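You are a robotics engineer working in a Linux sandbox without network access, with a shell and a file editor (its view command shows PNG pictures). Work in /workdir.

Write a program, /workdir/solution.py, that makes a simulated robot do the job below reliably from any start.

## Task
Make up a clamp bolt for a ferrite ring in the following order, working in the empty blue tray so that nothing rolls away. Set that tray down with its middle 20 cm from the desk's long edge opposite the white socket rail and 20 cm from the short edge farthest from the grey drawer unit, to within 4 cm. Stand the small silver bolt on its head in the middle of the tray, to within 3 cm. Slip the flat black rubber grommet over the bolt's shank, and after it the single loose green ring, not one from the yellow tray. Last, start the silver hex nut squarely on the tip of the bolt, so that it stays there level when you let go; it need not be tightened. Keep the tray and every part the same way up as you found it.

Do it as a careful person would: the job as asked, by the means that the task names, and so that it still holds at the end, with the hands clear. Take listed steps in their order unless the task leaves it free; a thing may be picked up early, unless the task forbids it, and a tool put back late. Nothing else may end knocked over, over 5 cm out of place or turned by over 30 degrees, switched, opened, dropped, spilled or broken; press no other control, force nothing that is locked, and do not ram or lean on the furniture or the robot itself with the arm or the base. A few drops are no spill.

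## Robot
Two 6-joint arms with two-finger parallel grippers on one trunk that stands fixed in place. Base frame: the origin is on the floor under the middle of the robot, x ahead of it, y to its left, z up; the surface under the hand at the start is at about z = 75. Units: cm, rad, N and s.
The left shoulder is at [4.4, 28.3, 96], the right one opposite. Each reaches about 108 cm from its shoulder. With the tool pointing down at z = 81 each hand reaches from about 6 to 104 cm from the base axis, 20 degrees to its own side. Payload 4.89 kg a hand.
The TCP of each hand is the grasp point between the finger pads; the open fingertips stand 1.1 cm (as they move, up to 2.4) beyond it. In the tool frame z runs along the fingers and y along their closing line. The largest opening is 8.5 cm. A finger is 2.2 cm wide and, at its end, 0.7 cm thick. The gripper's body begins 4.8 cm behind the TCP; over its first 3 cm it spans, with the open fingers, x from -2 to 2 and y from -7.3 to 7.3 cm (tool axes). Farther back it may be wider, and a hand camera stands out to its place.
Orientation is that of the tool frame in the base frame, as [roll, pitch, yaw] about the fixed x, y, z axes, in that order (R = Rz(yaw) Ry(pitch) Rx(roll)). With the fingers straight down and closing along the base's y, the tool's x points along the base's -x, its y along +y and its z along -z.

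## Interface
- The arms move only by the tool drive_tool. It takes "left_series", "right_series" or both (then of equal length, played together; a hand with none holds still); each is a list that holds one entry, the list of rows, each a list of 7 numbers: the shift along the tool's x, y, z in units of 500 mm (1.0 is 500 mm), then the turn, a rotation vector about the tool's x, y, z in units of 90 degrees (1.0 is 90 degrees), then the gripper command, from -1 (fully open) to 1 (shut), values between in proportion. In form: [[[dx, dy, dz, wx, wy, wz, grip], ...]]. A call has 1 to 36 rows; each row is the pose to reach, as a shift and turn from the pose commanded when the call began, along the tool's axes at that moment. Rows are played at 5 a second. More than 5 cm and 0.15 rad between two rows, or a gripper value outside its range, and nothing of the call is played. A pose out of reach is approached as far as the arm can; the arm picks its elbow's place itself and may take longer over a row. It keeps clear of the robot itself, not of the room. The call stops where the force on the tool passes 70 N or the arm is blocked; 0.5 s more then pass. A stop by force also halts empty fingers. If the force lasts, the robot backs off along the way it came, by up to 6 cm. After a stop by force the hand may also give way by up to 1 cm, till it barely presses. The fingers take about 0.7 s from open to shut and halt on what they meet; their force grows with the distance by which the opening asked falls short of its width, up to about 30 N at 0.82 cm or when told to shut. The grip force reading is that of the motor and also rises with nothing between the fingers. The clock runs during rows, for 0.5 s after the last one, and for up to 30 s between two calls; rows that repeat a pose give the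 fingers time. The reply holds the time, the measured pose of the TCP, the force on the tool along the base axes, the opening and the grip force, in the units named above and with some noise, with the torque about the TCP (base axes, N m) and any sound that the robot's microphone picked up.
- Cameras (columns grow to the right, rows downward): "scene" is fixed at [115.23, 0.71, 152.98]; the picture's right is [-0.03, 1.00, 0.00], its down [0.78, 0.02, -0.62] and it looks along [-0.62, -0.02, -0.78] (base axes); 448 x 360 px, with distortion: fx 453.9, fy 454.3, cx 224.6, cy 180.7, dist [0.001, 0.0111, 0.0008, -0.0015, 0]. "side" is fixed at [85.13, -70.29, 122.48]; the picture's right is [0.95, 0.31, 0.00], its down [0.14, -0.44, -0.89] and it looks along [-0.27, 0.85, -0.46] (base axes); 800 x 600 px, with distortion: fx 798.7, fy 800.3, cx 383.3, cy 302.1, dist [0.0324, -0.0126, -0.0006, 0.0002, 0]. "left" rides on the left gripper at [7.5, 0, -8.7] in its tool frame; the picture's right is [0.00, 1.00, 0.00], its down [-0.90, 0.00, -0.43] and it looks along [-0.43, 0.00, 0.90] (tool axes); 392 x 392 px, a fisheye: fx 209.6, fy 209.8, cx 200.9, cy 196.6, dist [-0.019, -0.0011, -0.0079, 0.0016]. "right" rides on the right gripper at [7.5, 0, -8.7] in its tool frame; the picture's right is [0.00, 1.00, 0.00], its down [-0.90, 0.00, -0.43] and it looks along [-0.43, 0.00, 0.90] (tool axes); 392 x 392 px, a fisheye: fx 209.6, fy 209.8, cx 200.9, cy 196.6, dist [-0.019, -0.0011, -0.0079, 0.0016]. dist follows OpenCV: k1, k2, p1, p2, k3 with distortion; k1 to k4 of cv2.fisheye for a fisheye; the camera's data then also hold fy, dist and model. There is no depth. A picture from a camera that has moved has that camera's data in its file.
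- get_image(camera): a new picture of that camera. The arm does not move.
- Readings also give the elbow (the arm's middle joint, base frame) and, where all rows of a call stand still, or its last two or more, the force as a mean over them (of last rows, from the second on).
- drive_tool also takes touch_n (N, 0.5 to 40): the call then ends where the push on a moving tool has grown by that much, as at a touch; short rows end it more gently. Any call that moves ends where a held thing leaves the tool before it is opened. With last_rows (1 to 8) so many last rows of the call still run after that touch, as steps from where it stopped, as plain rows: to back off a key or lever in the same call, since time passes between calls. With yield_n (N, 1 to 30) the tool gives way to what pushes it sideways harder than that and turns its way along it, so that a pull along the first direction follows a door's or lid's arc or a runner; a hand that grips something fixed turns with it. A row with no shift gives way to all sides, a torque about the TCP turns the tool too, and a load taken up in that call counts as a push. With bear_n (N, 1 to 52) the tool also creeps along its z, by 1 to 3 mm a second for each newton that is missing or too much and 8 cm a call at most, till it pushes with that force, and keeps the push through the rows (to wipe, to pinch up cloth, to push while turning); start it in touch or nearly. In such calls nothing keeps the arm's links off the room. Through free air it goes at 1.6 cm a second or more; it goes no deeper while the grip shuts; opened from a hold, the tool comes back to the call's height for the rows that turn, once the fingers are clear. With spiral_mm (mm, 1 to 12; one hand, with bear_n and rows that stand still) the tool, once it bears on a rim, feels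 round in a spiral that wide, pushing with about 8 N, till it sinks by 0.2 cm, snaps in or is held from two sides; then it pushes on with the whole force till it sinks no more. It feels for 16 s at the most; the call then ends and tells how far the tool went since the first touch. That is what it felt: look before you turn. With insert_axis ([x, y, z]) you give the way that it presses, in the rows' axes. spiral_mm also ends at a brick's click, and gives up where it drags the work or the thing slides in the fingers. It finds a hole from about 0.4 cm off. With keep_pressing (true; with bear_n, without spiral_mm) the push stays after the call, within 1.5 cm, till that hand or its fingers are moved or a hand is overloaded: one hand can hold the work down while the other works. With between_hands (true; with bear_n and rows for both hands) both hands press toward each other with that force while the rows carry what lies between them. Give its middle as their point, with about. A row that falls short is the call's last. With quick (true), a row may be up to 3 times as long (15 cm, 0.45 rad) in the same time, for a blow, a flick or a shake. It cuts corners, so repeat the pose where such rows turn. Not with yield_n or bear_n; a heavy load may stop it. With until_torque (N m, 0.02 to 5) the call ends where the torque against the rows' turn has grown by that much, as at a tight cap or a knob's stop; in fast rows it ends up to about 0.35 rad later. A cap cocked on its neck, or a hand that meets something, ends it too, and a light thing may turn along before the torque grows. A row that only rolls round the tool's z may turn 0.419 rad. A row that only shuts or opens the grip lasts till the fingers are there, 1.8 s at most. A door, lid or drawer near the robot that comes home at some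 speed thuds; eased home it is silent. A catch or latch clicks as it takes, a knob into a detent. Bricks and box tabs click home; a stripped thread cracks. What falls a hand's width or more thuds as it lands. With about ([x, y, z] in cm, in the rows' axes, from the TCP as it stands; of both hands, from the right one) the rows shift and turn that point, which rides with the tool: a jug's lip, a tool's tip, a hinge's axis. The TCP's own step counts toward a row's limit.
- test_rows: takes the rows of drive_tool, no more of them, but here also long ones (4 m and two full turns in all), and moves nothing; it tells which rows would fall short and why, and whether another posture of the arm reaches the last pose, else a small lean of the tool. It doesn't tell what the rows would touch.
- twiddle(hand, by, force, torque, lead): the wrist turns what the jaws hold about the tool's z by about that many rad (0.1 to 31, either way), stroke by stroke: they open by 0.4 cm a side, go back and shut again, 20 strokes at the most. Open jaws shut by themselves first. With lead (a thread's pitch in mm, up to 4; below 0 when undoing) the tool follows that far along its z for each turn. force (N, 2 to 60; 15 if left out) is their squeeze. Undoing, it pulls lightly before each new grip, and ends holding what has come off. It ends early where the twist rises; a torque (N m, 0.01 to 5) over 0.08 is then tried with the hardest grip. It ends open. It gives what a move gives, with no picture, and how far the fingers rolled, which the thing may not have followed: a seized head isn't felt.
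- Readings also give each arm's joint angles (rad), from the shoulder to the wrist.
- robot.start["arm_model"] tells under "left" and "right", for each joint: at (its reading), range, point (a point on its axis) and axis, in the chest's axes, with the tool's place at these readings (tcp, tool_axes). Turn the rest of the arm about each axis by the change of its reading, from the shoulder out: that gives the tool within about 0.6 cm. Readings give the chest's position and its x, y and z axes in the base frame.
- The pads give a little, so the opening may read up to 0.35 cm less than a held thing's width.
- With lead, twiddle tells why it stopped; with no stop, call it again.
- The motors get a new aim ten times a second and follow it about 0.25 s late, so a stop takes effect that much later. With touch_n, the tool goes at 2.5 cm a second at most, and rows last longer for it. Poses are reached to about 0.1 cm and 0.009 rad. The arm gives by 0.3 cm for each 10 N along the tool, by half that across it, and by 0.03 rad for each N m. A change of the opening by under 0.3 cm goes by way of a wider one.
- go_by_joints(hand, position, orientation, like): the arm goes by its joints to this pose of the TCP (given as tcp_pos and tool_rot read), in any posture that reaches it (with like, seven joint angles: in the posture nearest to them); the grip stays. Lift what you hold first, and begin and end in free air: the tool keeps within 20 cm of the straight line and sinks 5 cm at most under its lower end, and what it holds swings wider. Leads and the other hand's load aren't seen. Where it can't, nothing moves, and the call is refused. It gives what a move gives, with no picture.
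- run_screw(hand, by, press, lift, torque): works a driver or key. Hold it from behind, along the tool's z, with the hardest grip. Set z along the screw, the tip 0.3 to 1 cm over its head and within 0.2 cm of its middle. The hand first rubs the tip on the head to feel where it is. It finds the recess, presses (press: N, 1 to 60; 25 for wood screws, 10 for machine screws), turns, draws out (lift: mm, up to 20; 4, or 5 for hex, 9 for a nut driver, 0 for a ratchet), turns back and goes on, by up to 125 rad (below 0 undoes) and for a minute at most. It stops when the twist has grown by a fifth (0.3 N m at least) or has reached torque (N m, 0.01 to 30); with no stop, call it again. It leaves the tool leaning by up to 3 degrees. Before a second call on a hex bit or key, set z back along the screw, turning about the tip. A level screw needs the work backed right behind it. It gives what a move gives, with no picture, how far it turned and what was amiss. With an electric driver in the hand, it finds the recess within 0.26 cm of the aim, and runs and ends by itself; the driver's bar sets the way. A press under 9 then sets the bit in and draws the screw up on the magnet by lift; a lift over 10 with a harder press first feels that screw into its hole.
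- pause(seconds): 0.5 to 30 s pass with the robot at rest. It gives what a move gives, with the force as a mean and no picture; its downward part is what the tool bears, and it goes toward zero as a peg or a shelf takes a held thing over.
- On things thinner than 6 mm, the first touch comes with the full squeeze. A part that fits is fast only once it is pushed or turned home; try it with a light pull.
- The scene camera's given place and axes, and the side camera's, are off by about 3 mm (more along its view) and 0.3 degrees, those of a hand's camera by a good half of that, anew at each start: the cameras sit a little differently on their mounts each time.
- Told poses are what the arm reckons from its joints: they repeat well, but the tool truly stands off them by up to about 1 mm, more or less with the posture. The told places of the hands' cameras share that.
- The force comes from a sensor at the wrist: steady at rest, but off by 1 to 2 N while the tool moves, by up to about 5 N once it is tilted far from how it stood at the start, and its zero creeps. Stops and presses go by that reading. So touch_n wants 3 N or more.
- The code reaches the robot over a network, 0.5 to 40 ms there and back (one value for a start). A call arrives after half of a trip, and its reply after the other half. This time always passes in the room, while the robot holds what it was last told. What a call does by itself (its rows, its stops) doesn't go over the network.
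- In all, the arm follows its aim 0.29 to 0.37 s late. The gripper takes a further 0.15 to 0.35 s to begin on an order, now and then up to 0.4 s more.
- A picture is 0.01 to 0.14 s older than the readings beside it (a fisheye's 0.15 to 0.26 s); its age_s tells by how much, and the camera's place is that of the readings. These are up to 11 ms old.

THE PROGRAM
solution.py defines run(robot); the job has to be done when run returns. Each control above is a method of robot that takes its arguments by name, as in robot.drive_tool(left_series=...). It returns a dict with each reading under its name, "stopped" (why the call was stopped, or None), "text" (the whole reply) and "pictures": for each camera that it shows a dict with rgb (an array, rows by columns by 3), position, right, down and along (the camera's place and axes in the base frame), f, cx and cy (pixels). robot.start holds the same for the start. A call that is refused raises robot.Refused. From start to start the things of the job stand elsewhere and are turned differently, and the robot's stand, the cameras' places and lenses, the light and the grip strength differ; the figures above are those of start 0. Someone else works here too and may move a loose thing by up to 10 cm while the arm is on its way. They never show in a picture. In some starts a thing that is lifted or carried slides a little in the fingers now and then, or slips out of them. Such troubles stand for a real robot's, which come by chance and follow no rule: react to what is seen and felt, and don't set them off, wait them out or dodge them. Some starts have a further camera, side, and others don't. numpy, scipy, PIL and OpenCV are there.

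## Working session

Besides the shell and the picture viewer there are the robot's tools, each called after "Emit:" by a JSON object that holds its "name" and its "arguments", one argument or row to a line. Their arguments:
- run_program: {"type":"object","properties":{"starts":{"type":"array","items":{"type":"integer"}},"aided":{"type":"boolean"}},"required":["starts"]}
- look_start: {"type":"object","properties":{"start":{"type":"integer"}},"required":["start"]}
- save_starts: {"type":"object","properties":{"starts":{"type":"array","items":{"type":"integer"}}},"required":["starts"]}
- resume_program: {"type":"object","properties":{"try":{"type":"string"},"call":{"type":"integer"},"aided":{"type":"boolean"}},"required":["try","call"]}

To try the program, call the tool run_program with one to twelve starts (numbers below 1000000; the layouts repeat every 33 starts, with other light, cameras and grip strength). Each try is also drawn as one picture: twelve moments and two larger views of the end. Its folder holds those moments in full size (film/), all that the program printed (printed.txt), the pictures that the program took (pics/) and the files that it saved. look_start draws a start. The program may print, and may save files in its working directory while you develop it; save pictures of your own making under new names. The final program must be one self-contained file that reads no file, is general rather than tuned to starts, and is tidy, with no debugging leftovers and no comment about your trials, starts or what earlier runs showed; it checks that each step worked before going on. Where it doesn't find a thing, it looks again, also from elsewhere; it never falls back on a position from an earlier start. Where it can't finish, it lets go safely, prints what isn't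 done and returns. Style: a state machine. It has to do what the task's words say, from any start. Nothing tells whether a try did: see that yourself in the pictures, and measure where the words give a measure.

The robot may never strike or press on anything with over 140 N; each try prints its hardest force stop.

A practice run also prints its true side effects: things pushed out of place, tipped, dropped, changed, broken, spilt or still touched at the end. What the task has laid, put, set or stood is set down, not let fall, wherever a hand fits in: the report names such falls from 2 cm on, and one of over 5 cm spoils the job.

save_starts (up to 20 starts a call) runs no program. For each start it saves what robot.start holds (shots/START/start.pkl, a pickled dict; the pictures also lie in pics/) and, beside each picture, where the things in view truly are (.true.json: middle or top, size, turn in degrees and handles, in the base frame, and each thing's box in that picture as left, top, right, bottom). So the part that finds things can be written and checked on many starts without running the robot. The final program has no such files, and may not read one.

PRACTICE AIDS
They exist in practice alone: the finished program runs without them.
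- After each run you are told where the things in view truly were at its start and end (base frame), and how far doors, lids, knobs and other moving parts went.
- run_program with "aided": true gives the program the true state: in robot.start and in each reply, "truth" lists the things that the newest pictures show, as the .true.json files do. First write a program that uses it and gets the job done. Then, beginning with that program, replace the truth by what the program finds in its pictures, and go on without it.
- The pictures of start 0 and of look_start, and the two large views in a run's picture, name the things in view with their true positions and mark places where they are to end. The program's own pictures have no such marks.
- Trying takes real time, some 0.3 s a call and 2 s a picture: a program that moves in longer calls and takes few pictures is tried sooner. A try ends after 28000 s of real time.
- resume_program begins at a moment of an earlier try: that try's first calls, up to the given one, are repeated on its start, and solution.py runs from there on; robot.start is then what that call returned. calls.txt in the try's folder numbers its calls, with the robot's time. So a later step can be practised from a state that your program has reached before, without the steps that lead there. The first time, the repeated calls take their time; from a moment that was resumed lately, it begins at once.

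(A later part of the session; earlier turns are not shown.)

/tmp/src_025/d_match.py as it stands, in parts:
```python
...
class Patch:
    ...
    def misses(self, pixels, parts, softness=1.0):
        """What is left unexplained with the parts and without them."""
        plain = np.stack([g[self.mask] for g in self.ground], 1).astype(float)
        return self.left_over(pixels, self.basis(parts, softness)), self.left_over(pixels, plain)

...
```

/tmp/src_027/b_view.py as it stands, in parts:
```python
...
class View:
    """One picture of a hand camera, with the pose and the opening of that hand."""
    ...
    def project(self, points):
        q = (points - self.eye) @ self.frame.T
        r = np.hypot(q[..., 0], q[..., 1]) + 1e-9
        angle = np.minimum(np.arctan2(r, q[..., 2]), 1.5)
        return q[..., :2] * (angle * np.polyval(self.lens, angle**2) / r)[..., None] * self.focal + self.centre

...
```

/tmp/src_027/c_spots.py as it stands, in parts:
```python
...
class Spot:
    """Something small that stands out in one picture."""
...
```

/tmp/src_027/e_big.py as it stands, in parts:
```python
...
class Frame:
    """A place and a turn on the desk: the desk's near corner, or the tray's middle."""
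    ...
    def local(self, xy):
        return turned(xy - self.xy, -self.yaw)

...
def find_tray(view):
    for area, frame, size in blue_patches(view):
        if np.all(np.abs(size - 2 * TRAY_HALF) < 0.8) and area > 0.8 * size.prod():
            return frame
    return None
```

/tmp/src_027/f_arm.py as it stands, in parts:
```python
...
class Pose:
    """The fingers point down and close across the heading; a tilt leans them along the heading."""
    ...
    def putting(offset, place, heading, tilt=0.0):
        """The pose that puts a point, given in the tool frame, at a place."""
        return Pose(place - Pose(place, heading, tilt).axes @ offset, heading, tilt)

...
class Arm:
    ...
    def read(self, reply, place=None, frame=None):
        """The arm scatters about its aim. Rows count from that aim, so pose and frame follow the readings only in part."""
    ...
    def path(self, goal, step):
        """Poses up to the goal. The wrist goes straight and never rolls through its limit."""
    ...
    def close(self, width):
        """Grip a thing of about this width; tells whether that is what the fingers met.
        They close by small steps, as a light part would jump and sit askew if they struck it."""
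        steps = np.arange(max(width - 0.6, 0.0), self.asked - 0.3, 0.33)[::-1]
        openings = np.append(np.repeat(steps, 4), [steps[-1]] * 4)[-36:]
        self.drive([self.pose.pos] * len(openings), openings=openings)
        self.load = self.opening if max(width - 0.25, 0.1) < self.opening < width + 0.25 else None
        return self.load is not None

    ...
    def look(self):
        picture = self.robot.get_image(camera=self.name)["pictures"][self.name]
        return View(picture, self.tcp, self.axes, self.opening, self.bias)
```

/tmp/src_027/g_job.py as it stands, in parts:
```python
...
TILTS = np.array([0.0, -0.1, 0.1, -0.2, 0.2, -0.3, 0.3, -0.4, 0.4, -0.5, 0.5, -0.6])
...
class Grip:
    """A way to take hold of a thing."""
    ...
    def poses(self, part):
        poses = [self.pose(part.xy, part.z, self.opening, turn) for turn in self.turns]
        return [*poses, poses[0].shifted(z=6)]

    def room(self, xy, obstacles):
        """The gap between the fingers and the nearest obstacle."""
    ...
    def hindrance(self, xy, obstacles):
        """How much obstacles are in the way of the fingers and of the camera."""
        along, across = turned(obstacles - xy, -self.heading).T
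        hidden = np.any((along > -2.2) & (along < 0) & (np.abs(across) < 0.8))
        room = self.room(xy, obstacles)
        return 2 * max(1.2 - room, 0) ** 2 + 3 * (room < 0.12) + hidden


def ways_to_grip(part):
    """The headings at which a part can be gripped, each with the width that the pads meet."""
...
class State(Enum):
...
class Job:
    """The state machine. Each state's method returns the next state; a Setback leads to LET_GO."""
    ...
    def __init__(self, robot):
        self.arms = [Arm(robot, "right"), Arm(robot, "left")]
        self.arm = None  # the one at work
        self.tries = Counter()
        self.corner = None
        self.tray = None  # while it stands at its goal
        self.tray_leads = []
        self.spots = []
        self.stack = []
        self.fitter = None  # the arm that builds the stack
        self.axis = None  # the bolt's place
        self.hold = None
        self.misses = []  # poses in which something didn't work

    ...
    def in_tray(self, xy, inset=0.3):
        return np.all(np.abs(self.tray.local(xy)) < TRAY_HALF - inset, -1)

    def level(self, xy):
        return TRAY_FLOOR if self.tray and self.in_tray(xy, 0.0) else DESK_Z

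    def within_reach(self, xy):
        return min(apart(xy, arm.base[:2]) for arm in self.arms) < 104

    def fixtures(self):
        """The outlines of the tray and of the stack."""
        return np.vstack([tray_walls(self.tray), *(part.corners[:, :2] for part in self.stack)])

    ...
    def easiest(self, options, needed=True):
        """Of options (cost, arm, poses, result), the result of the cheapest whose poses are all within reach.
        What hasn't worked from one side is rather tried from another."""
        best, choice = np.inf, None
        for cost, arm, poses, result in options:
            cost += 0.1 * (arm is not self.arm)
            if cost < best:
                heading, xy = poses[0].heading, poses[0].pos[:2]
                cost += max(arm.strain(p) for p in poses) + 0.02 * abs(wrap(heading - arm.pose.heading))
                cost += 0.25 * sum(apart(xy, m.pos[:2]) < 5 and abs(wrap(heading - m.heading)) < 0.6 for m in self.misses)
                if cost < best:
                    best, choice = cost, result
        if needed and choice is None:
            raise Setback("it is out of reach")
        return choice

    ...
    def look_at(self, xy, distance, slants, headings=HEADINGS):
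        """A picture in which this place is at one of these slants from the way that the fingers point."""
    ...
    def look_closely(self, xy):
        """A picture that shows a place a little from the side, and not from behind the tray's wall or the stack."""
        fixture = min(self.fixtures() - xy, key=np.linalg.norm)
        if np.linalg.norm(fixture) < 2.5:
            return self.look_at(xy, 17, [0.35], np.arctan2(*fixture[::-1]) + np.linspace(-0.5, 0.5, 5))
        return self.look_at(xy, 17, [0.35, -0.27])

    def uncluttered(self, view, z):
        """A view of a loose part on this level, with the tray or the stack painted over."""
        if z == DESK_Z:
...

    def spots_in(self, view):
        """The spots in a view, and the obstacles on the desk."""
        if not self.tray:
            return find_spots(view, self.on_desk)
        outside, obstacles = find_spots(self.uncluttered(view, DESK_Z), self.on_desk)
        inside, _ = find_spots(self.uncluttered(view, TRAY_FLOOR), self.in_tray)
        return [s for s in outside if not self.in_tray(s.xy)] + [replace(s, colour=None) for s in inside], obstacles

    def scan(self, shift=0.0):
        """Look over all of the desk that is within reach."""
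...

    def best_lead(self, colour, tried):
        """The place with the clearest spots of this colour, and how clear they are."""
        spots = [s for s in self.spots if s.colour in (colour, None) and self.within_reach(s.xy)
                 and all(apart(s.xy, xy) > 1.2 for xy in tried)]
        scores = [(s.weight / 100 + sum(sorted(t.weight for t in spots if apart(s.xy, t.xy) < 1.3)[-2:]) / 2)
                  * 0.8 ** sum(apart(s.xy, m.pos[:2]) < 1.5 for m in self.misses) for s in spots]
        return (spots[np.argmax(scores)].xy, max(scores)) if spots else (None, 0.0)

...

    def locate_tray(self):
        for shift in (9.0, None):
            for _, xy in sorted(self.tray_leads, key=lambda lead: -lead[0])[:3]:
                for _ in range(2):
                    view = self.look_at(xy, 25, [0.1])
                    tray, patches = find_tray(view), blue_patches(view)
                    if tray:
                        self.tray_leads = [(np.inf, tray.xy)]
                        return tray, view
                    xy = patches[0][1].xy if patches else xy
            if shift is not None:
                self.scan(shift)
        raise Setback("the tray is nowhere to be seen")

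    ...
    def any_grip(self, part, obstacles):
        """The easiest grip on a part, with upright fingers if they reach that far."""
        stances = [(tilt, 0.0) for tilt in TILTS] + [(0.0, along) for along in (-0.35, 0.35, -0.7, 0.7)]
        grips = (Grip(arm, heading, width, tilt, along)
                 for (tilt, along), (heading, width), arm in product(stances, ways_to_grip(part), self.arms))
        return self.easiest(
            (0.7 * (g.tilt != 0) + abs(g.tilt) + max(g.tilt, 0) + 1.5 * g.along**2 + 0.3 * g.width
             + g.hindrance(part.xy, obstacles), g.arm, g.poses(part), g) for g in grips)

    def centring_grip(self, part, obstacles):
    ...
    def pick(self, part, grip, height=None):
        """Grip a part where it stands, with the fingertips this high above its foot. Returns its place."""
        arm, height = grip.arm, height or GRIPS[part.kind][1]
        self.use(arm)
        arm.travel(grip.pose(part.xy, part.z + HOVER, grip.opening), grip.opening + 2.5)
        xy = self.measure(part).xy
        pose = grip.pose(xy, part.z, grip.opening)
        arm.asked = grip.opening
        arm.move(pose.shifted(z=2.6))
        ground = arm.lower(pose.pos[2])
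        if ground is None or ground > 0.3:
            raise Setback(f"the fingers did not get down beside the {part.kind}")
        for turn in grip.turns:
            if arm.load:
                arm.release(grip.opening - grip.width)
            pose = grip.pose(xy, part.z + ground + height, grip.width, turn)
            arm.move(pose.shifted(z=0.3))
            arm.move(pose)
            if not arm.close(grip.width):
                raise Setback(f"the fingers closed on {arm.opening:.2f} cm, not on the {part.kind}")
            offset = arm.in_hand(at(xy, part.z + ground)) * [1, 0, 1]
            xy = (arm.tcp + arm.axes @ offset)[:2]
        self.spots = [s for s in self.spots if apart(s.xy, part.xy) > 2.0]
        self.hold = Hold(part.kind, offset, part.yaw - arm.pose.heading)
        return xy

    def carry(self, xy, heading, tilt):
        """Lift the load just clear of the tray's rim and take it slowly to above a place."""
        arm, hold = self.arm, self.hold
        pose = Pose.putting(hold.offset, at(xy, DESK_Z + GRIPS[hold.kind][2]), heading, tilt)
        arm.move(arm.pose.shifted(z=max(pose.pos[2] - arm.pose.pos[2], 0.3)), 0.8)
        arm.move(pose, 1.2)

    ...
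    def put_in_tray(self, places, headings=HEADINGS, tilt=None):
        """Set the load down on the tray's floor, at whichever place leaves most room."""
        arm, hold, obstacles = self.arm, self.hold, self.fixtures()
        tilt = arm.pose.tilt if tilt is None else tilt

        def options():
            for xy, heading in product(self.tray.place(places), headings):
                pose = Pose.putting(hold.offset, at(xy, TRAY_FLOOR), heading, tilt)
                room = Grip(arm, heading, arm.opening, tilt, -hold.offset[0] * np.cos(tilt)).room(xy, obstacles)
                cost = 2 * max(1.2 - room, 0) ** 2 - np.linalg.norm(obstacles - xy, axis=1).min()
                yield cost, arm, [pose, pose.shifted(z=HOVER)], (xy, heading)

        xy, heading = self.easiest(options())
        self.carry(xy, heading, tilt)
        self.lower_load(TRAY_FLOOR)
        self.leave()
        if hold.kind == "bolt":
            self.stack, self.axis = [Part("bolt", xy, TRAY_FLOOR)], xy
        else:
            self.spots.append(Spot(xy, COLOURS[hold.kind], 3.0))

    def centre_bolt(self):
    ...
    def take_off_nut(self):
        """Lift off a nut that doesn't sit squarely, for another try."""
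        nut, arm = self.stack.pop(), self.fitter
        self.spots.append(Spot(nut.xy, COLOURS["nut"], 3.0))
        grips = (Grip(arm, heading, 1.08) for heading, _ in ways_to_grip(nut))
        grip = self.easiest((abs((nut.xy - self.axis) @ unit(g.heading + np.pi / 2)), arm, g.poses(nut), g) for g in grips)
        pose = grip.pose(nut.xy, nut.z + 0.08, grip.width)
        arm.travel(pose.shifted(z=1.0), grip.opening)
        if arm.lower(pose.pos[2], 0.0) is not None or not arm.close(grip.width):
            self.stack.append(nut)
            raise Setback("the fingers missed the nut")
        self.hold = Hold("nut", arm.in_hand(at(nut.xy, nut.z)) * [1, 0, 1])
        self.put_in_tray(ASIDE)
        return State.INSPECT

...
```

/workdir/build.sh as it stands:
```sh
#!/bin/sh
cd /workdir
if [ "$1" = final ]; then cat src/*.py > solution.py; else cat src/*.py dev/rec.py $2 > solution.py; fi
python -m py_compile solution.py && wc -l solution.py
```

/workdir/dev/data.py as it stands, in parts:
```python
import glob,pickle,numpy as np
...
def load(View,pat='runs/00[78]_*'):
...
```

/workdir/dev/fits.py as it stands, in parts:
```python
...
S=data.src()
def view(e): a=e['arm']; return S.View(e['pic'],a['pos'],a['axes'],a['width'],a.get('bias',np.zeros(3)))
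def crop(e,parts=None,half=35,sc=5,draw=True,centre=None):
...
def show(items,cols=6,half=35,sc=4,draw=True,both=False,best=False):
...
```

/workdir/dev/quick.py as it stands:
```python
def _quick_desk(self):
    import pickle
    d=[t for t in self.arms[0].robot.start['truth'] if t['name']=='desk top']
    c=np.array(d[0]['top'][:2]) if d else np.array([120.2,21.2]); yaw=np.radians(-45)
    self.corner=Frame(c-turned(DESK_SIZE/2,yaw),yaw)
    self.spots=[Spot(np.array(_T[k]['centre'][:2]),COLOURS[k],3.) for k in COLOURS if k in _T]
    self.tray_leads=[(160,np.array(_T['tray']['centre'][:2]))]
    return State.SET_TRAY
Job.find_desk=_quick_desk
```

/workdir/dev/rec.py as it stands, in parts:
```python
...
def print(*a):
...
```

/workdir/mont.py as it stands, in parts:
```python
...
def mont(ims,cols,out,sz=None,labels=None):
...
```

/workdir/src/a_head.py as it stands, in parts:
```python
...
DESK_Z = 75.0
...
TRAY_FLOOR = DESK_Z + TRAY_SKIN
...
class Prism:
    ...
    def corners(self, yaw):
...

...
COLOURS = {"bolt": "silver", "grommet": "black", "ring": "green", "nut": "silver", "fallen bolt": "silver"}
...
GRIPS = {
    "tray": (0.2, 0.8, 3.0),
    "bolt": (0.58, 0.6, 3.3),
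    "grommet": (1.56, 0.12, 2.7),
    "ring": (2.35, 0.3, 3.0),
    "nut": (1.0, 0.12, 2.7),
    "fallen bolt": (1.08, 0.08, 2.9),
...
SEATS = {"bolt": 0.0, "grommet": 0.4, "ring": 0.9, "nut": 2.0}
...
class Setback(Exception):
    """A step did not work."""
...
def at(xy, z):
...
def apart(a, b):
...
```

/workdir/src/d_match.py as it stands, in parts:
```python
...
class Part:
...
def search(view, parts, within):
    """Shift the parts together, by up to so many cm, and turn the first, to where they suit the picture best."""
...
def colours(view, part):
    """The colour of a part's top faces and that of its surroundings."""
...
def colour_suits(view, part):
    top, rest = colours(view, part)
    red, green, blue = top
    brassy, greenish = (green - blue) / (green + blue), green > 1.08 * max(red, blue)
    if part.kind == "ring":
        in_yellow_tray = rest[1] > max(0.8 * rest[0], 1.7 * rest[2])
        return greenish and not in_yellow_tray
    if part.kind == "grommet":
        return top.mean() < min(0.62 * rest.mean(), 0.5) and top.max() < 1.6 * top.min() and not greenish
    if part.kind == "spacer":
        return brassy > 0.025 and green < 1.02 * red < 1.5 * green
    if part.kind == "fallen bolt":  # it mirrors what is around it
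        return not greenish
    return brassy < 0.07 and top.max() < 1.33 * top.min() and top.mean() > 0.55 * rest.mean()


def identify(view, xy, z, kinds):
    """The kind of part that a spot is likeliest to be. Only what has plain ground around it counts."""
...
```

```bash
cd /workdir
f() { sed -E 's/locate\/look_closely\/look_at/lk/' $1 | grep -v "let_go" | cut -c1-200; }; f runs/029_start6/trace.txt | awk -F'[][ ]' '$2>=272 && $2<=316'; echo; f runs/029_start12/trace.txt | awk -F'[][ ]' '$2>=239 && $2<=262' | sed -E 's/b\(56.*//' ; echo;  f runs/029_start0/trace.txt | awk -F'[][ ]' '$2>=436 && $2<=500' | sed -E 's/b\(63.*//' | grep -v "find_stack" | tail -22
```

```text
[272 712s] SLIDE ring [ 0.05 -0.07  3.  ] tilt 0 w 3.36
[272 712s] PRINT ADD_RING: test drop ('ring', 'outer', 0)
[282 736s]   #56 inspect/find_stack/opposite_views bolt(66.88,-3.68) m0.91
[282 736s]   #56 inspect/find_stack/opposite_views bolt(66.93,-3.70) grommet(66.94,-3.63) m0.97
[282 736s]   #56 inspect/find_stack/opposite_views bolt(67.03,-3.80) m0.76
[282 736s]   #56 inspect/find_stack/opposite_views bolt(67.02,-3.78) grommet(67.00,-3.71) m0.89
[282 736s] read_stack b[-0.03 -0.08]m0.89 g[-0.03 -0.01]m0.53 par [ 0.09 -0.07] axis [67.   -3.66] bias [-0.1  -0.03 -0.  ]
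[282 736s] inspect () -> ADD_RING b(66.9,-3.7,76.2) g(66.9,-3.6,75.9) n(95.4,-17.4,75.2) r(63.8,3.1,75.5) t(67.1,-3.5,76.1)
[285 741s]   #57 lk nut(64.10,2.83) m0.83
[285 741s]   #57 lk ring(63.87,3.04) m0.90
[285 741s] locate ('ring',) ring [63.87  3.04] m0.82
[288 746s]   #58 mount/pick/measure ring(63.84,2.98) m0.93
[291 756s] lower right 0.27 at [63.87  3.03 77.58] F[0.3, -0.4, 1.6] h0.35 t-0.00
[294 770s] close True w2.53 gf26.1
[294 770s] pick ring right h0.35 t0.00 al0.0 turns1 -> [63.85  2.95] b(68.2,-2.7,76.3,T1) g(68.2,-2.6,76.0,T1) n(95.4,-17.4,75.2) r(63.6,3.0,75.5,T2) t(68.4,-2.3,76.2,T1)
[297 785s] lower right 0.08 at [71.32 -3.35 78.04] F[0.2, -0.3, 0.8] h2.96 t0.00
[299 789s] mount ('ring',) -> INSPECT b(70.3,3.8,76.2) g(70.3,3.7,75.9) n(95.4,-17.4,75.2) r(71.3,-3.5,75.5) t(69.8,3.5,76.1)
[302 792s] inspect () -> SET_TRAY b(70.3,3.8,76.2) g(70.3,3.7,75.9) n(95.4,-17.4,75.2) r(71.3,-3.5,75.5) t(69.8,3.5,76.1)
[306 796s] PRINT SET_TRAY: it is out of reach
[310 803s] inspect () -> SET_TRAY b(70.3,3.8,76.2) g(70.3,3.7,75.9) n(95.4,-17.4,75.2) r(71.3,-3.5,75.5) t(69.8,3.5,76.1)
[314 807s] PRINT SET_TRAY: it is out of reach

[239 641s] SLIDE nut [ 0.09 -0.06  2.78] tilt 180 w 2.04
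[239 641s] PRINT START_NUT: test drop ('nut', 'outer', 0)
[248 661s]   nut gain -0.36 [-0.61 -1.02]
[248 661s]   nut gain 0.37 [-0.15  0.19]
[248 661s] read_stack b[0.07 0.01]m0.00 g[0.07 0.01]m0.00 r[0.11 0.02]m0.71 par [-0.12  0.12] axis [56.34 -6.75] bias [ 0.12  0.14 -0.  ]
[248 661s] inspect () -> START_NUT 
[251 667s]   #51 lk nut(48.28,-4.17) m0.94
[251 667s] locate ('nut',) nut [48.28 -4.17] m0.83
[254 671s]   #52 mount/pick/measure nut(48.24,-4.16) m0.96
[257 676s] lower right 2.22 at [48.27 -4.21 79.64] F[0.4, 0.7, 1.2] h-0.06 t0.00
[257 676s] PRINT START_NUT: the fingers did not get down beside the nut

[436 1168s] SLIDE grommet [-0.02 -0.04  2.39] tilt 180 w 2.57
[436 1168s] PRINT ADD_GROMMET: test drop ('grommet', 'corner', 0)
[445 1186s] read_stack b[0.04 0.  ]m0.91 par [-0.   -0.21] axis [63.67 -7.62] bias [ 0.32 -0.12 -0.  ]
[445 1186s] inspect () -> ADD_GROMMET 
[450 1197s]   #92 lk spacer(98.41,-49.46) m0.61
[452 1202s]   #93 lk grommet(100.48,-47.24) m0.48
[454 1204s]   #94 lk nut(101.28,-47.54) m0.69
[456 1207s]   #95 lk nut(96.70,-42.78) m0.66
[459 1218s]   #96 lk nut(98.70,-39.04) m0.51
[462 1230s]   #97 lk nut(104.18,-41.19) m0.55
[488 1300s] scan (0.0,)
[490 1304s]   #109 lk grommet(58.40,-1.58) m0.86
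[490 1304s] locate ('grommet',) grommet [58.4  -1.58] m0.66
[493 1308s]   #110 mount/pick/measure grommet(58.42,-1.56) m0.84
[496 1314s] lower right 2.06 at [58.44 -1.58 79.64] F[-0.5, 0.7, 0.0] h1.57 t-0.00
[496 1314s] PRINT ADD_GROMMET: the fingers did not get down beside the grommet
```

```bash
cd /workdir; cat > dev/mock.py <<'E'
import sys; sys.path.insert(0,'/workdir/dev')
from fits import *
class R:
    def __init__(s,n): s.start=pickle.load(open(f'/workdir/shots/{n%33}/start.pkl','rb'))
def job(run,i,stack=0):
    L=pickle.load(open(f'/workdir/runs/{run}/log.pkl','rb')); e=L[i]; j=S.Job(R(int(run.split('start')[1].split('_')[0])))
    k=max(k for k in range(i) if 'locate_tray' in L[k]['tag']); j.tray=S.find_tray(view(L[k]))
    j.corner=S.Frame(np.array([0.,-7.]),-np.pi/4); j.arm=j.fitter=j.arms[0]
    j.axis=np.array(e['T']['bolt']['centre'][:2]); j.stack=[S.Part(k,j.axis,75.2+s) for k,s in S.SEATS.items()][:stack]
    return j,e,L
E
cat > /tmp/t.py <<'E'
import sys; sys.path.insert(0,'/workdir/dev')
from mock import *
ims=[]
for run,i,st,k in (('029_start6',57,2,'ring'),('029_start12',51,3,'nut'),('029_start0',109,1,'grommet')):
    j,e,L=job(run,i,st); v=view(e); sp,ob=j.spots_in(v); c=np.array(e['T'][k]['centre'][:2]); z=j.level(c)
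    part=S.identify(j.uncluttered(v,z),c,z,{k}); d=np.linalg.norm(ob-part.xy,axis=1); size=np.linalg.norm(part.corners[:,:2]-part.xy,axis=1).max()
    ob=ob[(d>size+1.2)&(d<9)&(z==75)]; O=np.vstack([ob,j.fixtures()]); g=j.any_grip(part,O); g2=j.any_grip(part,j.fixtures())
    print(run,j.tray,e['T']['tray']['centre'],e['T']['tray']['yaw'],j.tray.local(part.xy),len(ob))
    for g in (g,g2): print('  ',g.arm.name,np.degrees(g.heading-j.tray.yaw).round(),g.tilt,g.along,g.room(part.xy,O),g.room(part.xy,j.fixtures()))
    im=cv2.resize(v.rgb,None,fx=3,fy=3)
    for u in (v.project(S.at(ob,75.4))*3+1).astype(int): cv2.circle(im,tuple(u.tolist()),1,(255,0,0))
    u=(v.project(S.at(c,75.4))*3).astype(int); ims.append(Image.fromarray(im).crop((u[0]-220,u[1]-220,u[0]+220,u[1]+220)))
mont(ims,3,'/tmp/v.png')
E
python /tmp/t.py
```

```text
029_start6 Frame(xy=array([67.17205811, -3.60910988]), yaw=np.float64(0.05875604980652204)) [67.1, -3.5, 76.1] -177.0 [-2.90630155  6.83292167] 251
   right 17.0 0.0 0.0 0.0 0.0
   right 267.0 0.0 -0.7 0.0 0.8597844034878273
029_start12 Frame(xy=array([56.37821579, -6.84164238]), yaw=np.float64(2.4572978722887586)) [56.5, -7.0, 76.1] 141.0 [7.96381361 3.05436562] 277
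   right 215.0 0.0 0.0 0.0 0.0
   right 215.0 0.0 0.0 0.0 0.0
029_start0 Frame(xy=array([63.90486908, -7.06145144]), yaw=np.float64(2.9643674056863447)) [64.0, -7.1, 76.1] 170.0 [ 6.38777131 -4.42458923] 0
   right -90.0 0.0 0.0 0.0 0.0
   right -90.0 0.0 0.0 0.0 0.0
```

View /tmp/v.png

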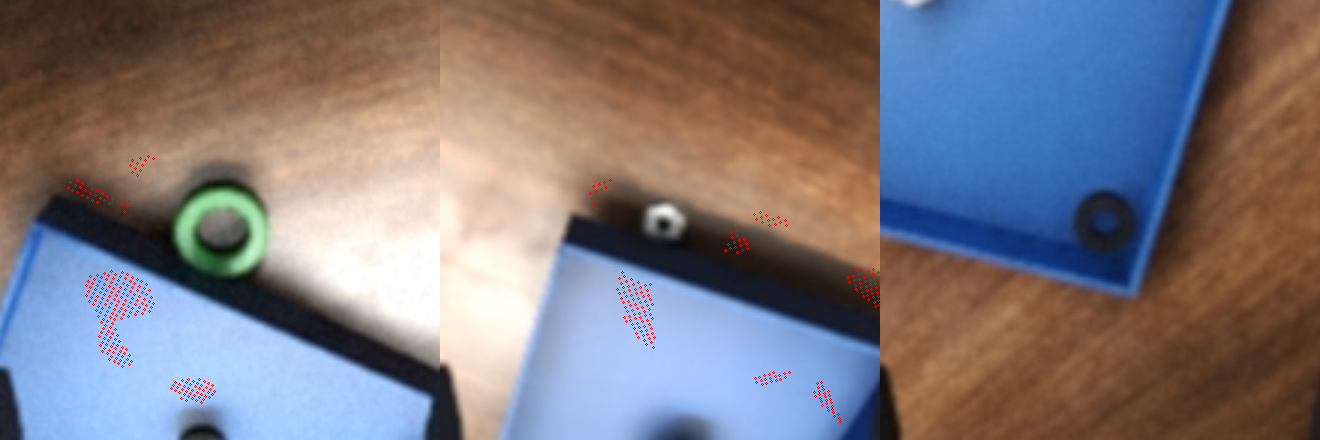

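```bash
cd /workdir; python - <<'E'
import glob,re,collections
W=collections.defaultdict(list)
for f in glob.glob('runs/02[3-9]*/trace.txt'):
    buf=[]
    for l in open(f):
        m=re.search(r'close (True|False) w([\d.]+)',l)
        if m: buf.append(float(m[2]))
        m=re.search(r'\] pick (\w+( bolt)?) ',l)
        if m: W[m[1]]+=buf; buf=[]
        if re.search(r'\] (set_tray|take_off_nut|let_go) ',l): W[l.split()[2]]+=buf; buf=[]
for k,v in W.items(): v.sort(); print(k,len(v),v[:5],v[len(v)//2] if v else None,v[-5:])
E
awk -F'[][ ]' '$2>=1070 && $2<=1102' runs/029_start12/trace.txt | cut -c1-130 | tail -16
python - <<'E'
import sys; sys.path.insert(0,'/workdir/dev')
from fits import *
L=pickle.load(open('/workdir/runs/029_start12/log.pkl','rb'))
idx=[i for i,e in enumerate(L) if e['call']<1100 and e['fits'] and 'look_closely' in e['tag'] and any(np.hypot(*(f[0]['xy']-[81.3,-4.9]))<1 for f in e['fits'] if f)]
print([(i,[(f[0]['kind'][0],round(f[0]['match'],2)) for f in L[i]['fits']]) for i in idx])
show([('029_start12',idx)],cols=10,half=18,sc=4,draw=False)
E
```

```text
set_tray 20 [0.19, 0.19, 0.19, 0.19, 0.19] 0.2 [0.2, 0.2, 0.21, 0.21, 0.21]
let_go 4 [0.2, 0.2, 0.2, 0.81] 0.2 [0.2, 0.2, 0.2, 0.81]
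bolt 105 [0.55, 0.55, 0.55, 0.55, 0.55] 0.56 [0.6, 0.6, 0.6, 0.61, 0.61]
grommet 85 [1.51, 1.51, 1.51, 1.51, 1.52] 1.56 [1.61, 1.61, 1.61, 1.61, 1.61]
ring 22 [2.31, 2.32, 2.32, 2.35, 2.35] 2.37 [2.4, 2.4, 2.4, 2.4, 2.53]
nut 92 [0.79, 0.79, 0.79, 0.99, 0.99] 1.0 [1.01, 1.01, 1.01, 1.01, 1.01]
take_off_nut 14 [1.0, 1.0, 1.0, 1.0, 1.0] 1.0 [1.0, 1.0, 1.04, 1.09, 1.11]
fallen bolt 15 [0.55, 0.56, 0.56, 0.6, 0.61] 1.12 [1.15, 1.15, 1.15, 1.16, 2.04]
[1070 2413s] scan (9.0,)
[1072 2420s]   #405 locate/look_closely/look_at spacer(51.42,0.51) m0.51
[1076 2433s]   #406 locate/look_closely/look_at spacer(106.92,17.90) m0.42
[1081 2448s]   #407 locate/look_closely/look_at spacer(95.88,-11.96) m0.53
[1084 2455s]   #408 locate/look_closely/look_at nut(81.56,-4.89) m0.80
[1084 2455s] locate ('nut',) nut [81.56 -4.89] m0.77
[1087 2458s]   #409 mount/pick/measure nut(81.61,-4.89) m0.81
[1089 2466s] lower right -0.01 at [81.68 -4.92 77.41] F[-0.4, 2.2, 2.5] h-0.19 t-0.00
[1092 2476s] close True w0.79 gf29.1
[1096 2488s] close True w0.79 gf28.0
[1100 2500s] close True w0.79 gf28.1
[1100 2500s] pick nut right h6.10 t0.00 al0.0 turns3 -> [81.62 -4.86] b(56.4,-6.8,76.2) g(56.4,-6.7,75.9) n(48.2,-4.2,75.2,T180) r
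[1102 2508s] SLIDE nut [  8.35 -22.16   0.06] tilt 180 w 0.79
[(226, [('s', 0.94)]), (408, [('n', 0.8)])]
```

View /tmp/v.png

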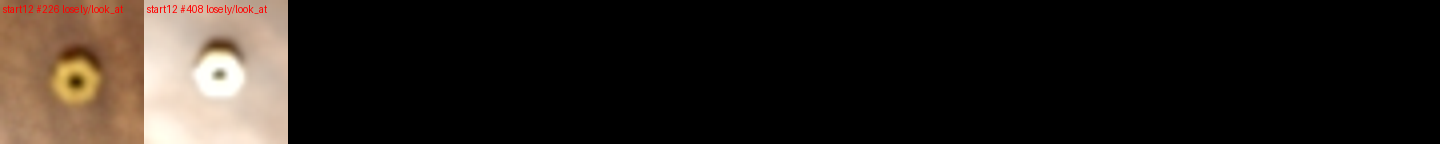

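```bash
cd /workdir; python - <<'E'
def sub(p,*pairs):
    s=open(p).read()
    for a,b in pairs:
        assert s.count(a)==1,(p,a,s.count(a)); s=s.replace(a,b)
    open(p,'w').write(s)
sub('src/a_head.py',('"nut": (1.0, 0.12, 2.7)','"nut": (1.02, 0.12, 2.7)'))
sub('src/f_arm.py',('max(width - 0.25, 0.1) < self.opening < width + 0.25','max(width - 0.15, 0.1) < self.opening < width + 0.15'))
sub('src/d_match.py',('''        return brassy > 0.025 and green < 1.02 * red < 1.5 * green
''','''        return brassy > 0.025 and green < 1.02 * red < 1.5 * green or top.min() > 0.97  # glare makes brass white
'''))
sub('src/g_job.py',
('''        self.spots = []
        self.stack = []
        self.fitter''','''        self.spots = []
        self.whereabouts = {}  # where a loose part of each colour was last seen or left
        self.stack = []
        self.fitter'''),
('''        fixture = min(self.fixtures() - xy, key=np.linalg.norm)
        if np.linalg.norm(fixture) < 2.5:
            return self.look_at(xy, 17, [0.35], np.arctan2(*fixture[::-1]) + np.linspace(-0.5, 0.5, 5))
''','''        near = [point - xy for point in self.fixtures() if apart(point, xy) < 2.5]
        if near:
            return self.look_at(xy, 17, [0.35], np.arctan2(*np.mean(near, 0)[::-1]) + np.linspace(-0.5, 0.5, 5))
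'''),
('''        return [s for s in outside if not self.in_tray(s.xy)] + [replace(s, colour=None) for s in inside], obstacles
''','''        spots = [s for s in outside if not self.in_tray(s.xy)] + [replace(s, colour=None) for s in inside]
        return spots, obstacles[~self.in_tray(obstacles, -2.5)]  # the tray's shadow is no obstacle
'''),
(s0:=open('src/g_job.py').read()[open('src/g_job.py').read().index('    def best_lead('):open('src/g_job.py').read().index('    def locate_tray(')],
'''    def leads(self, colour, least):
        """Places to look for a part: where it was last, and then the clearest spots of its colour."""
        tried = [self.whereabouts[colour]] if colour in self.whereabouts else []
        yield from tried
        for _ in range(7):
            spots = [s for s in self.spots if s.colour in (colour, None) and self.within_reach(s.xy)
                     and all(apart(s.xy, xy) > 1.2 for xy in tried)]
            scores = [(s.weight / 100 + sum(sorted(t.weight for t in spots if apart(s.xy, t.xy) < 1.3)[-2:]) / 2)
                      * 0.8 ** sum(apart(s.xy, m.pos[:2]) < 1.5 for m in self.misses) for s in spots]
            if max(scores, default=0.0) < least:
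                return
            tried.append(spots[np.argmax(scores)].xy)
            yield tried[-1]

    def locate(self, *kinds):
        """A loose part of one of these kinds and the obstacles around it, from a close look."""
        for least, shift in ((0.55, 0.0), (0.3, 9.0), (0.05, None)):
            for xy in self.leads(COLOURS[kinds[0]], least):
                view = self.look_closely(xy)
                spots, obstacles = self.spots_in(view)
                self.spots = [s for s in self.spots if apart(s.xy, xy) > 2.5]
                self.spots += [replace(s, weight=1.5 * s.weight) for s in spots if apart(s.xy, xy) < 13]
                seed = min((s.xy for s in spots if apart(s.xy, xy) < 2.0), key=lambda p: apart(p, xy), default=xy)
                z = self.level(seed)
                rivals = ["spacer", *list(SEATS)[len(self.stack):]] if z == DESK_Z else []
                part = identify(self.uncluttered(view, z), seed, z, {*kinds, *rivals})
                if part and part.kind in kinds:
                    self.whereabouts[COLOURS[part.kind]] = part.xy
                    distances = np.linalg.norm(obstacles - part.xy, axis=1)
                    size = np.linalg.norm(part.corners[:, :2] - part.xy, axis=1).max()
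                    obstacles = obstacles[(distances > size + 1.2) & (distances < 9) & (z == DESK_Z)]
                    return part, np.vstack([obstacles, self.fixtures()])
                self.misses.append(self.arm.pose)
            if shift is not None:
                self.scan(shift)
        raise Setback(f"the {kinds[0]} is nowhere to be seen")

'''),
('''        stances = [(tilt, 0.0) for tilt in TILTS] + [(0.0, along) for along in (-0.35, 0.35, -0.7, 0.7)]
        grips = (Grip(arm, heading, width, tilt, along)
                 for (tilt, along), (heading, width), arm in product(stances, ways_to_grip(part), self.arms))
        return self.easiest(
            (0.7 * (g.tilt != 0) + abs(g.tilt) + max(g.tilt, 0) + 1.5 * g.along**2 + 0.3 * g.width
             + g.hindrance(part.xy, obstacles), g.arm, g.poses(part), g) for g in grips)
''','''        stances = [(tilt, 0.0) for tilt in TILTS] + [(0.0, way * d) for way in (-1, 1) for d in (0.35, 0.6, 0.85)]
        ways, fixtures = ways_to_grip(part), self.fixtures()
        if part.kind != "fallen bolt" and self.in_tray(part.xy, -2.0) and not self.in_tray(part.xy, 2.0):
            ways += [(self.tray.yaw + k * np.pi / 2, GRIPS[part.kind][0]) for k in range(4)]  # along a wall
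        grips = (Grip(arm, heading, width, tilt, along)
                 for (tilt, along), (heading, width), arm in product(stances, ways, self.arms))
        return self.easiest(
            (0.7 * (g.tilt != 0) + abs(g.tilt) + max(g.tilt, 0) + 1.5 * g.along**2 + 0.3 * g.width
             + g.hindrance(part.xy, obstacles), g.arm, g.poses(part), g)
            for g in grips if g.room(part.xy, fixtures) > 0.1)
'''),
('raise Setback("it is out of reach")','raise Setback("no hand can get at it")'),
('''            if not arm.close(grip.width):
                raise Setback(f"the fingers closed on''','''            if not arm.close(grip.width):
                self.whereabouts.pop(COLOURS[part.kind], None)
                raise Setback(f"the fingers closed on'''),
('''        if hold.kind == "bolt":
            self.stack, self.axis = [Part("bolt", xy, TRAY_FLOOR)], xy
        else:
            self.spots.append(Spot(xy, COLOURS[hold.kind], 3.0))
''','''        if hold.kind == "bolt":
            self.stack, self.axis = [Part("bolt", xy, TRAY_FLOOR)], xy
'''),
)
E
grep -n "Spot(\|whereabouts" src/g_job.py dev/quick.py
```

```text
src/g_job.py:106:        self.whereabouts = {}  # where a loose part of each colour was last seen or left
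src/g_job.py:233:        tried = [self.whereabouts[colour]] if colour in self.whereabouts else []
src/g_job.py:258:                    self.whereabouts[COLOURS[part.kind]] = part.xy
src/g_job.py:365:                self.whereabouts.pop(COLOURS[part.kind], None)
src/g_job.py:519:        self.spots.append(Spot(nut.xy, COLOURS["nut"], 3.0))
src/g_job.py:553:            self.spots.append(Spot(self.axis, None, 3.0))
src/g_job.py:561:            self.spots.append(Spot(arm.tcp[:2], COLOURS.get(hold.kind, ""), 3.0))
dev/quick.py:6:    self.spots=[Spot(np.array(_T[k]['centre'][:2]),COLOURS[k],3.) for k in COLOURS if k in _T]
```

```bash
cd /workdir; cat > dev/sub.py <<'E'
def sub(p,*pairs):
    p='/workdir/src/'+p; s=open(p).read()
    for a,b in pairs:
        assert s.count(a)==1,(p,a,s.count(a)); s=s.replace(a,b)
    open(p,'w').write(s)
E
python - <<'E'
import sys; sys.path.insert(0,'dev')
from sub import sub
sub('g_job.py',
('# where a loose part of each colour was last seen or left','# where each kind of part was last seen or left'),
('def leads(self, colour, least):','def leads(self, kinds, least):'),
('''        tried = [self.whereabouts[colour]] if colour in self.whereabouts else []
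''','''        tried = [self.whereabouts[kind] for kind in kinds if kind in self.whereabouts]
'''),
('s.colour in (colour, None) and self.within_reach','s.colour in (COLOURS[kinds[0]], None) and self.within_reach'),
('self.leads(COLOURS[kinds[0]], least)','self.leads(kinds, least)'),
('self.whereabouts[COLOURS[part.kind]] = part.xy','self.whereabouts[part.kind] = part.xy'),
('self.whereabouts.pop(COLOURS[part.kind], None)','self.whereabouts.pop(part.kind, None)'),
('''        self.spots.append(Spot(nut.xy, COLOURS["nut"], 3.0))
''',''),
('''            self.spots.append(Spot(self.axis, None, 3.0))
''','''            self.whereabouts["bolt"] = self.axis
'''),
('''            self.spots.append(Spot(arm.tcp[:2], COLOURS.get(hold.kind, ""), 3.0))
''','''            self.whereabouts[hold.kind] = arm.tcp[:2]
'''),
('''        arm, hold = self.arm, self.hold
        pose = Pose.putting(hold.offset, at(xy, DESK_Z + GRIPS''','''        arm, hold = self.arm, self.hold
        self.whereabouts[hold.kind] = xy
        pose = Pose.putting(hold.offset, at(xy, DESK_Z + GRIPS'''),
('Grip(arm, heading, 1.08) for heading, _ in ways_to_grip(nut)','Grip(arm, heading, width) for heading, width in ways_to_grip(nut)'),
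)
E
sed -i 's/^    self.spots=.*$/    self.whereabouts={k:np.array(_T[k]["centre"][:2]) for k in COLOURS if k in _T}/' dev/quick.py
cat > /tmp/t.py <<'E'
import sys; sys.path.insert(0,'/workdir/dev')
from mock import *
for run,i,st,k in (('029_start6',57,2,'ring'),('029_start12',51,3,'nut'),('029_start0',109,1,'grommet')):
    j,e,L=job(run,i,st); v=view(e); sp,ob=j.spots_in(v); c=np.array(e['T'][k]['centre'][:2]); z=j.level(c)
    part=S.identify(j.uncluttered(v,z),c,z,{k}); d=np.linalg.norm(ob-part.xy,axis=1); size=np.linalg.norm(part.corners[:,:2]-part.xy,axis=1).max()
    ob=ob[(d>size+1.2)&(d<9)&(z==75)]; O=np.vstack([ob,j.fixtures()])
    try: g=j.any_grip(part,O); print(run,len(ob),g.arm.name,np.degrees(g.heading-j.tray.yaw).round(),g.tilt,g.along,g.room(part.xy,O),[ (s.xy-c).round(1) for s in sp if S.apart(s.xy,c)<2.5])
    except S.Setback as x: print(run,x)
L=pickle.load(open('/workdir/runs/029_start12/log.pkl','rb')); print(S.identify(view(L[408]),np.array([81.5,-4.9]),75.,{'nut','spacer'}))
# nuts and bolts in glare from the labelled set
items=pickle.load(open('/workdir/dev/ident.pkl','rb'))
for pic,tcp,axes,op,xy,lab,src in items:
    if lab in ('nut','bolt','spacer'):
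        v=S.View(pic,tcp,axes,op); p,=S.search(v,[S.Part('spacer',np.array(xy))],1.)
        if S.colours(v,p)[0].min()>.97:
            r=S.identify(v,xy,75.,{'nut','bolt','spacer'}); print(lab,r and (r.kind,round(r.match,2)),end=' | ')
E
python /tmp/t.py
```

```text
029_start6 0 right 270.0 0.0 -0.6 0.9329216728700809 [array([-0.3,  0.4])]
029_start12 0 right 180.0 0.0 -0.85 0.3138136071564488 [array([-0.5, -0.4])]
029_start0 no hand can get at it
Part(kind='spacer', xy=array([81.32760164, -4.84338352]), z=75.0, yaw=np.float64(0.3453888826781065), match=0.8247035559300263)
nut ('nut', 0.85) | nut ('nut', 0.76) | nut ('nut', 0.81) | nut ('nut', 0.67) | nut ('nut', 0.77) | nut ('nut', 0.83) | nut ('nut', 0.87) | nut ('nut', 0.79) | nut ('nut', 0.85) | nut ('nut', 0.84) | nut ('bolt', 0.69) | 
```

```bash
cd /workdir; cat dev/quick.py dev/drops.py > dev/x31.py; cat >> dev/x31.py <<'E'
_SEED=1
_DROPS=[]; _PLANS=[[('bolt','inner',0),('bolt','outer',0),('grommet',1.25,0),('grommet',.8,0),('grommet',.45,0)],[('ring',w,0) for w in ('outer',2.0,'rim',1.3,.9)],[('nut',w,0) for w in ('outer','inner',1.7,'rim',1.0)]]
_qd=Job.find_desk
def _qd2(self):
    r=_qd(self); _DROPS.extend(_PLANS[{76.2:0,82.7:1,70.9:2}[_T['tray']['centre'][0]]]); return r
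Job.find_desk=_qd2
def _END(j,r):
    if not _DROPS and _ST.get('k',9)<len(j.stack): return State.DONE
    if _ST.get('left')!=len(_DROPS): _ST['left']=len(_DROPS); _ST['since']=_ST['calls']
    if _ST['calls']>_ST['since']+300: return State.GIVE_UP
    if _DROPS: _ST['k']=list(SEATS).index(_DROPS[0][0])
    return r
Job.TRIES=22
E
./build.sh dev dev/x31.py
```

```text
1494 solution.py
```

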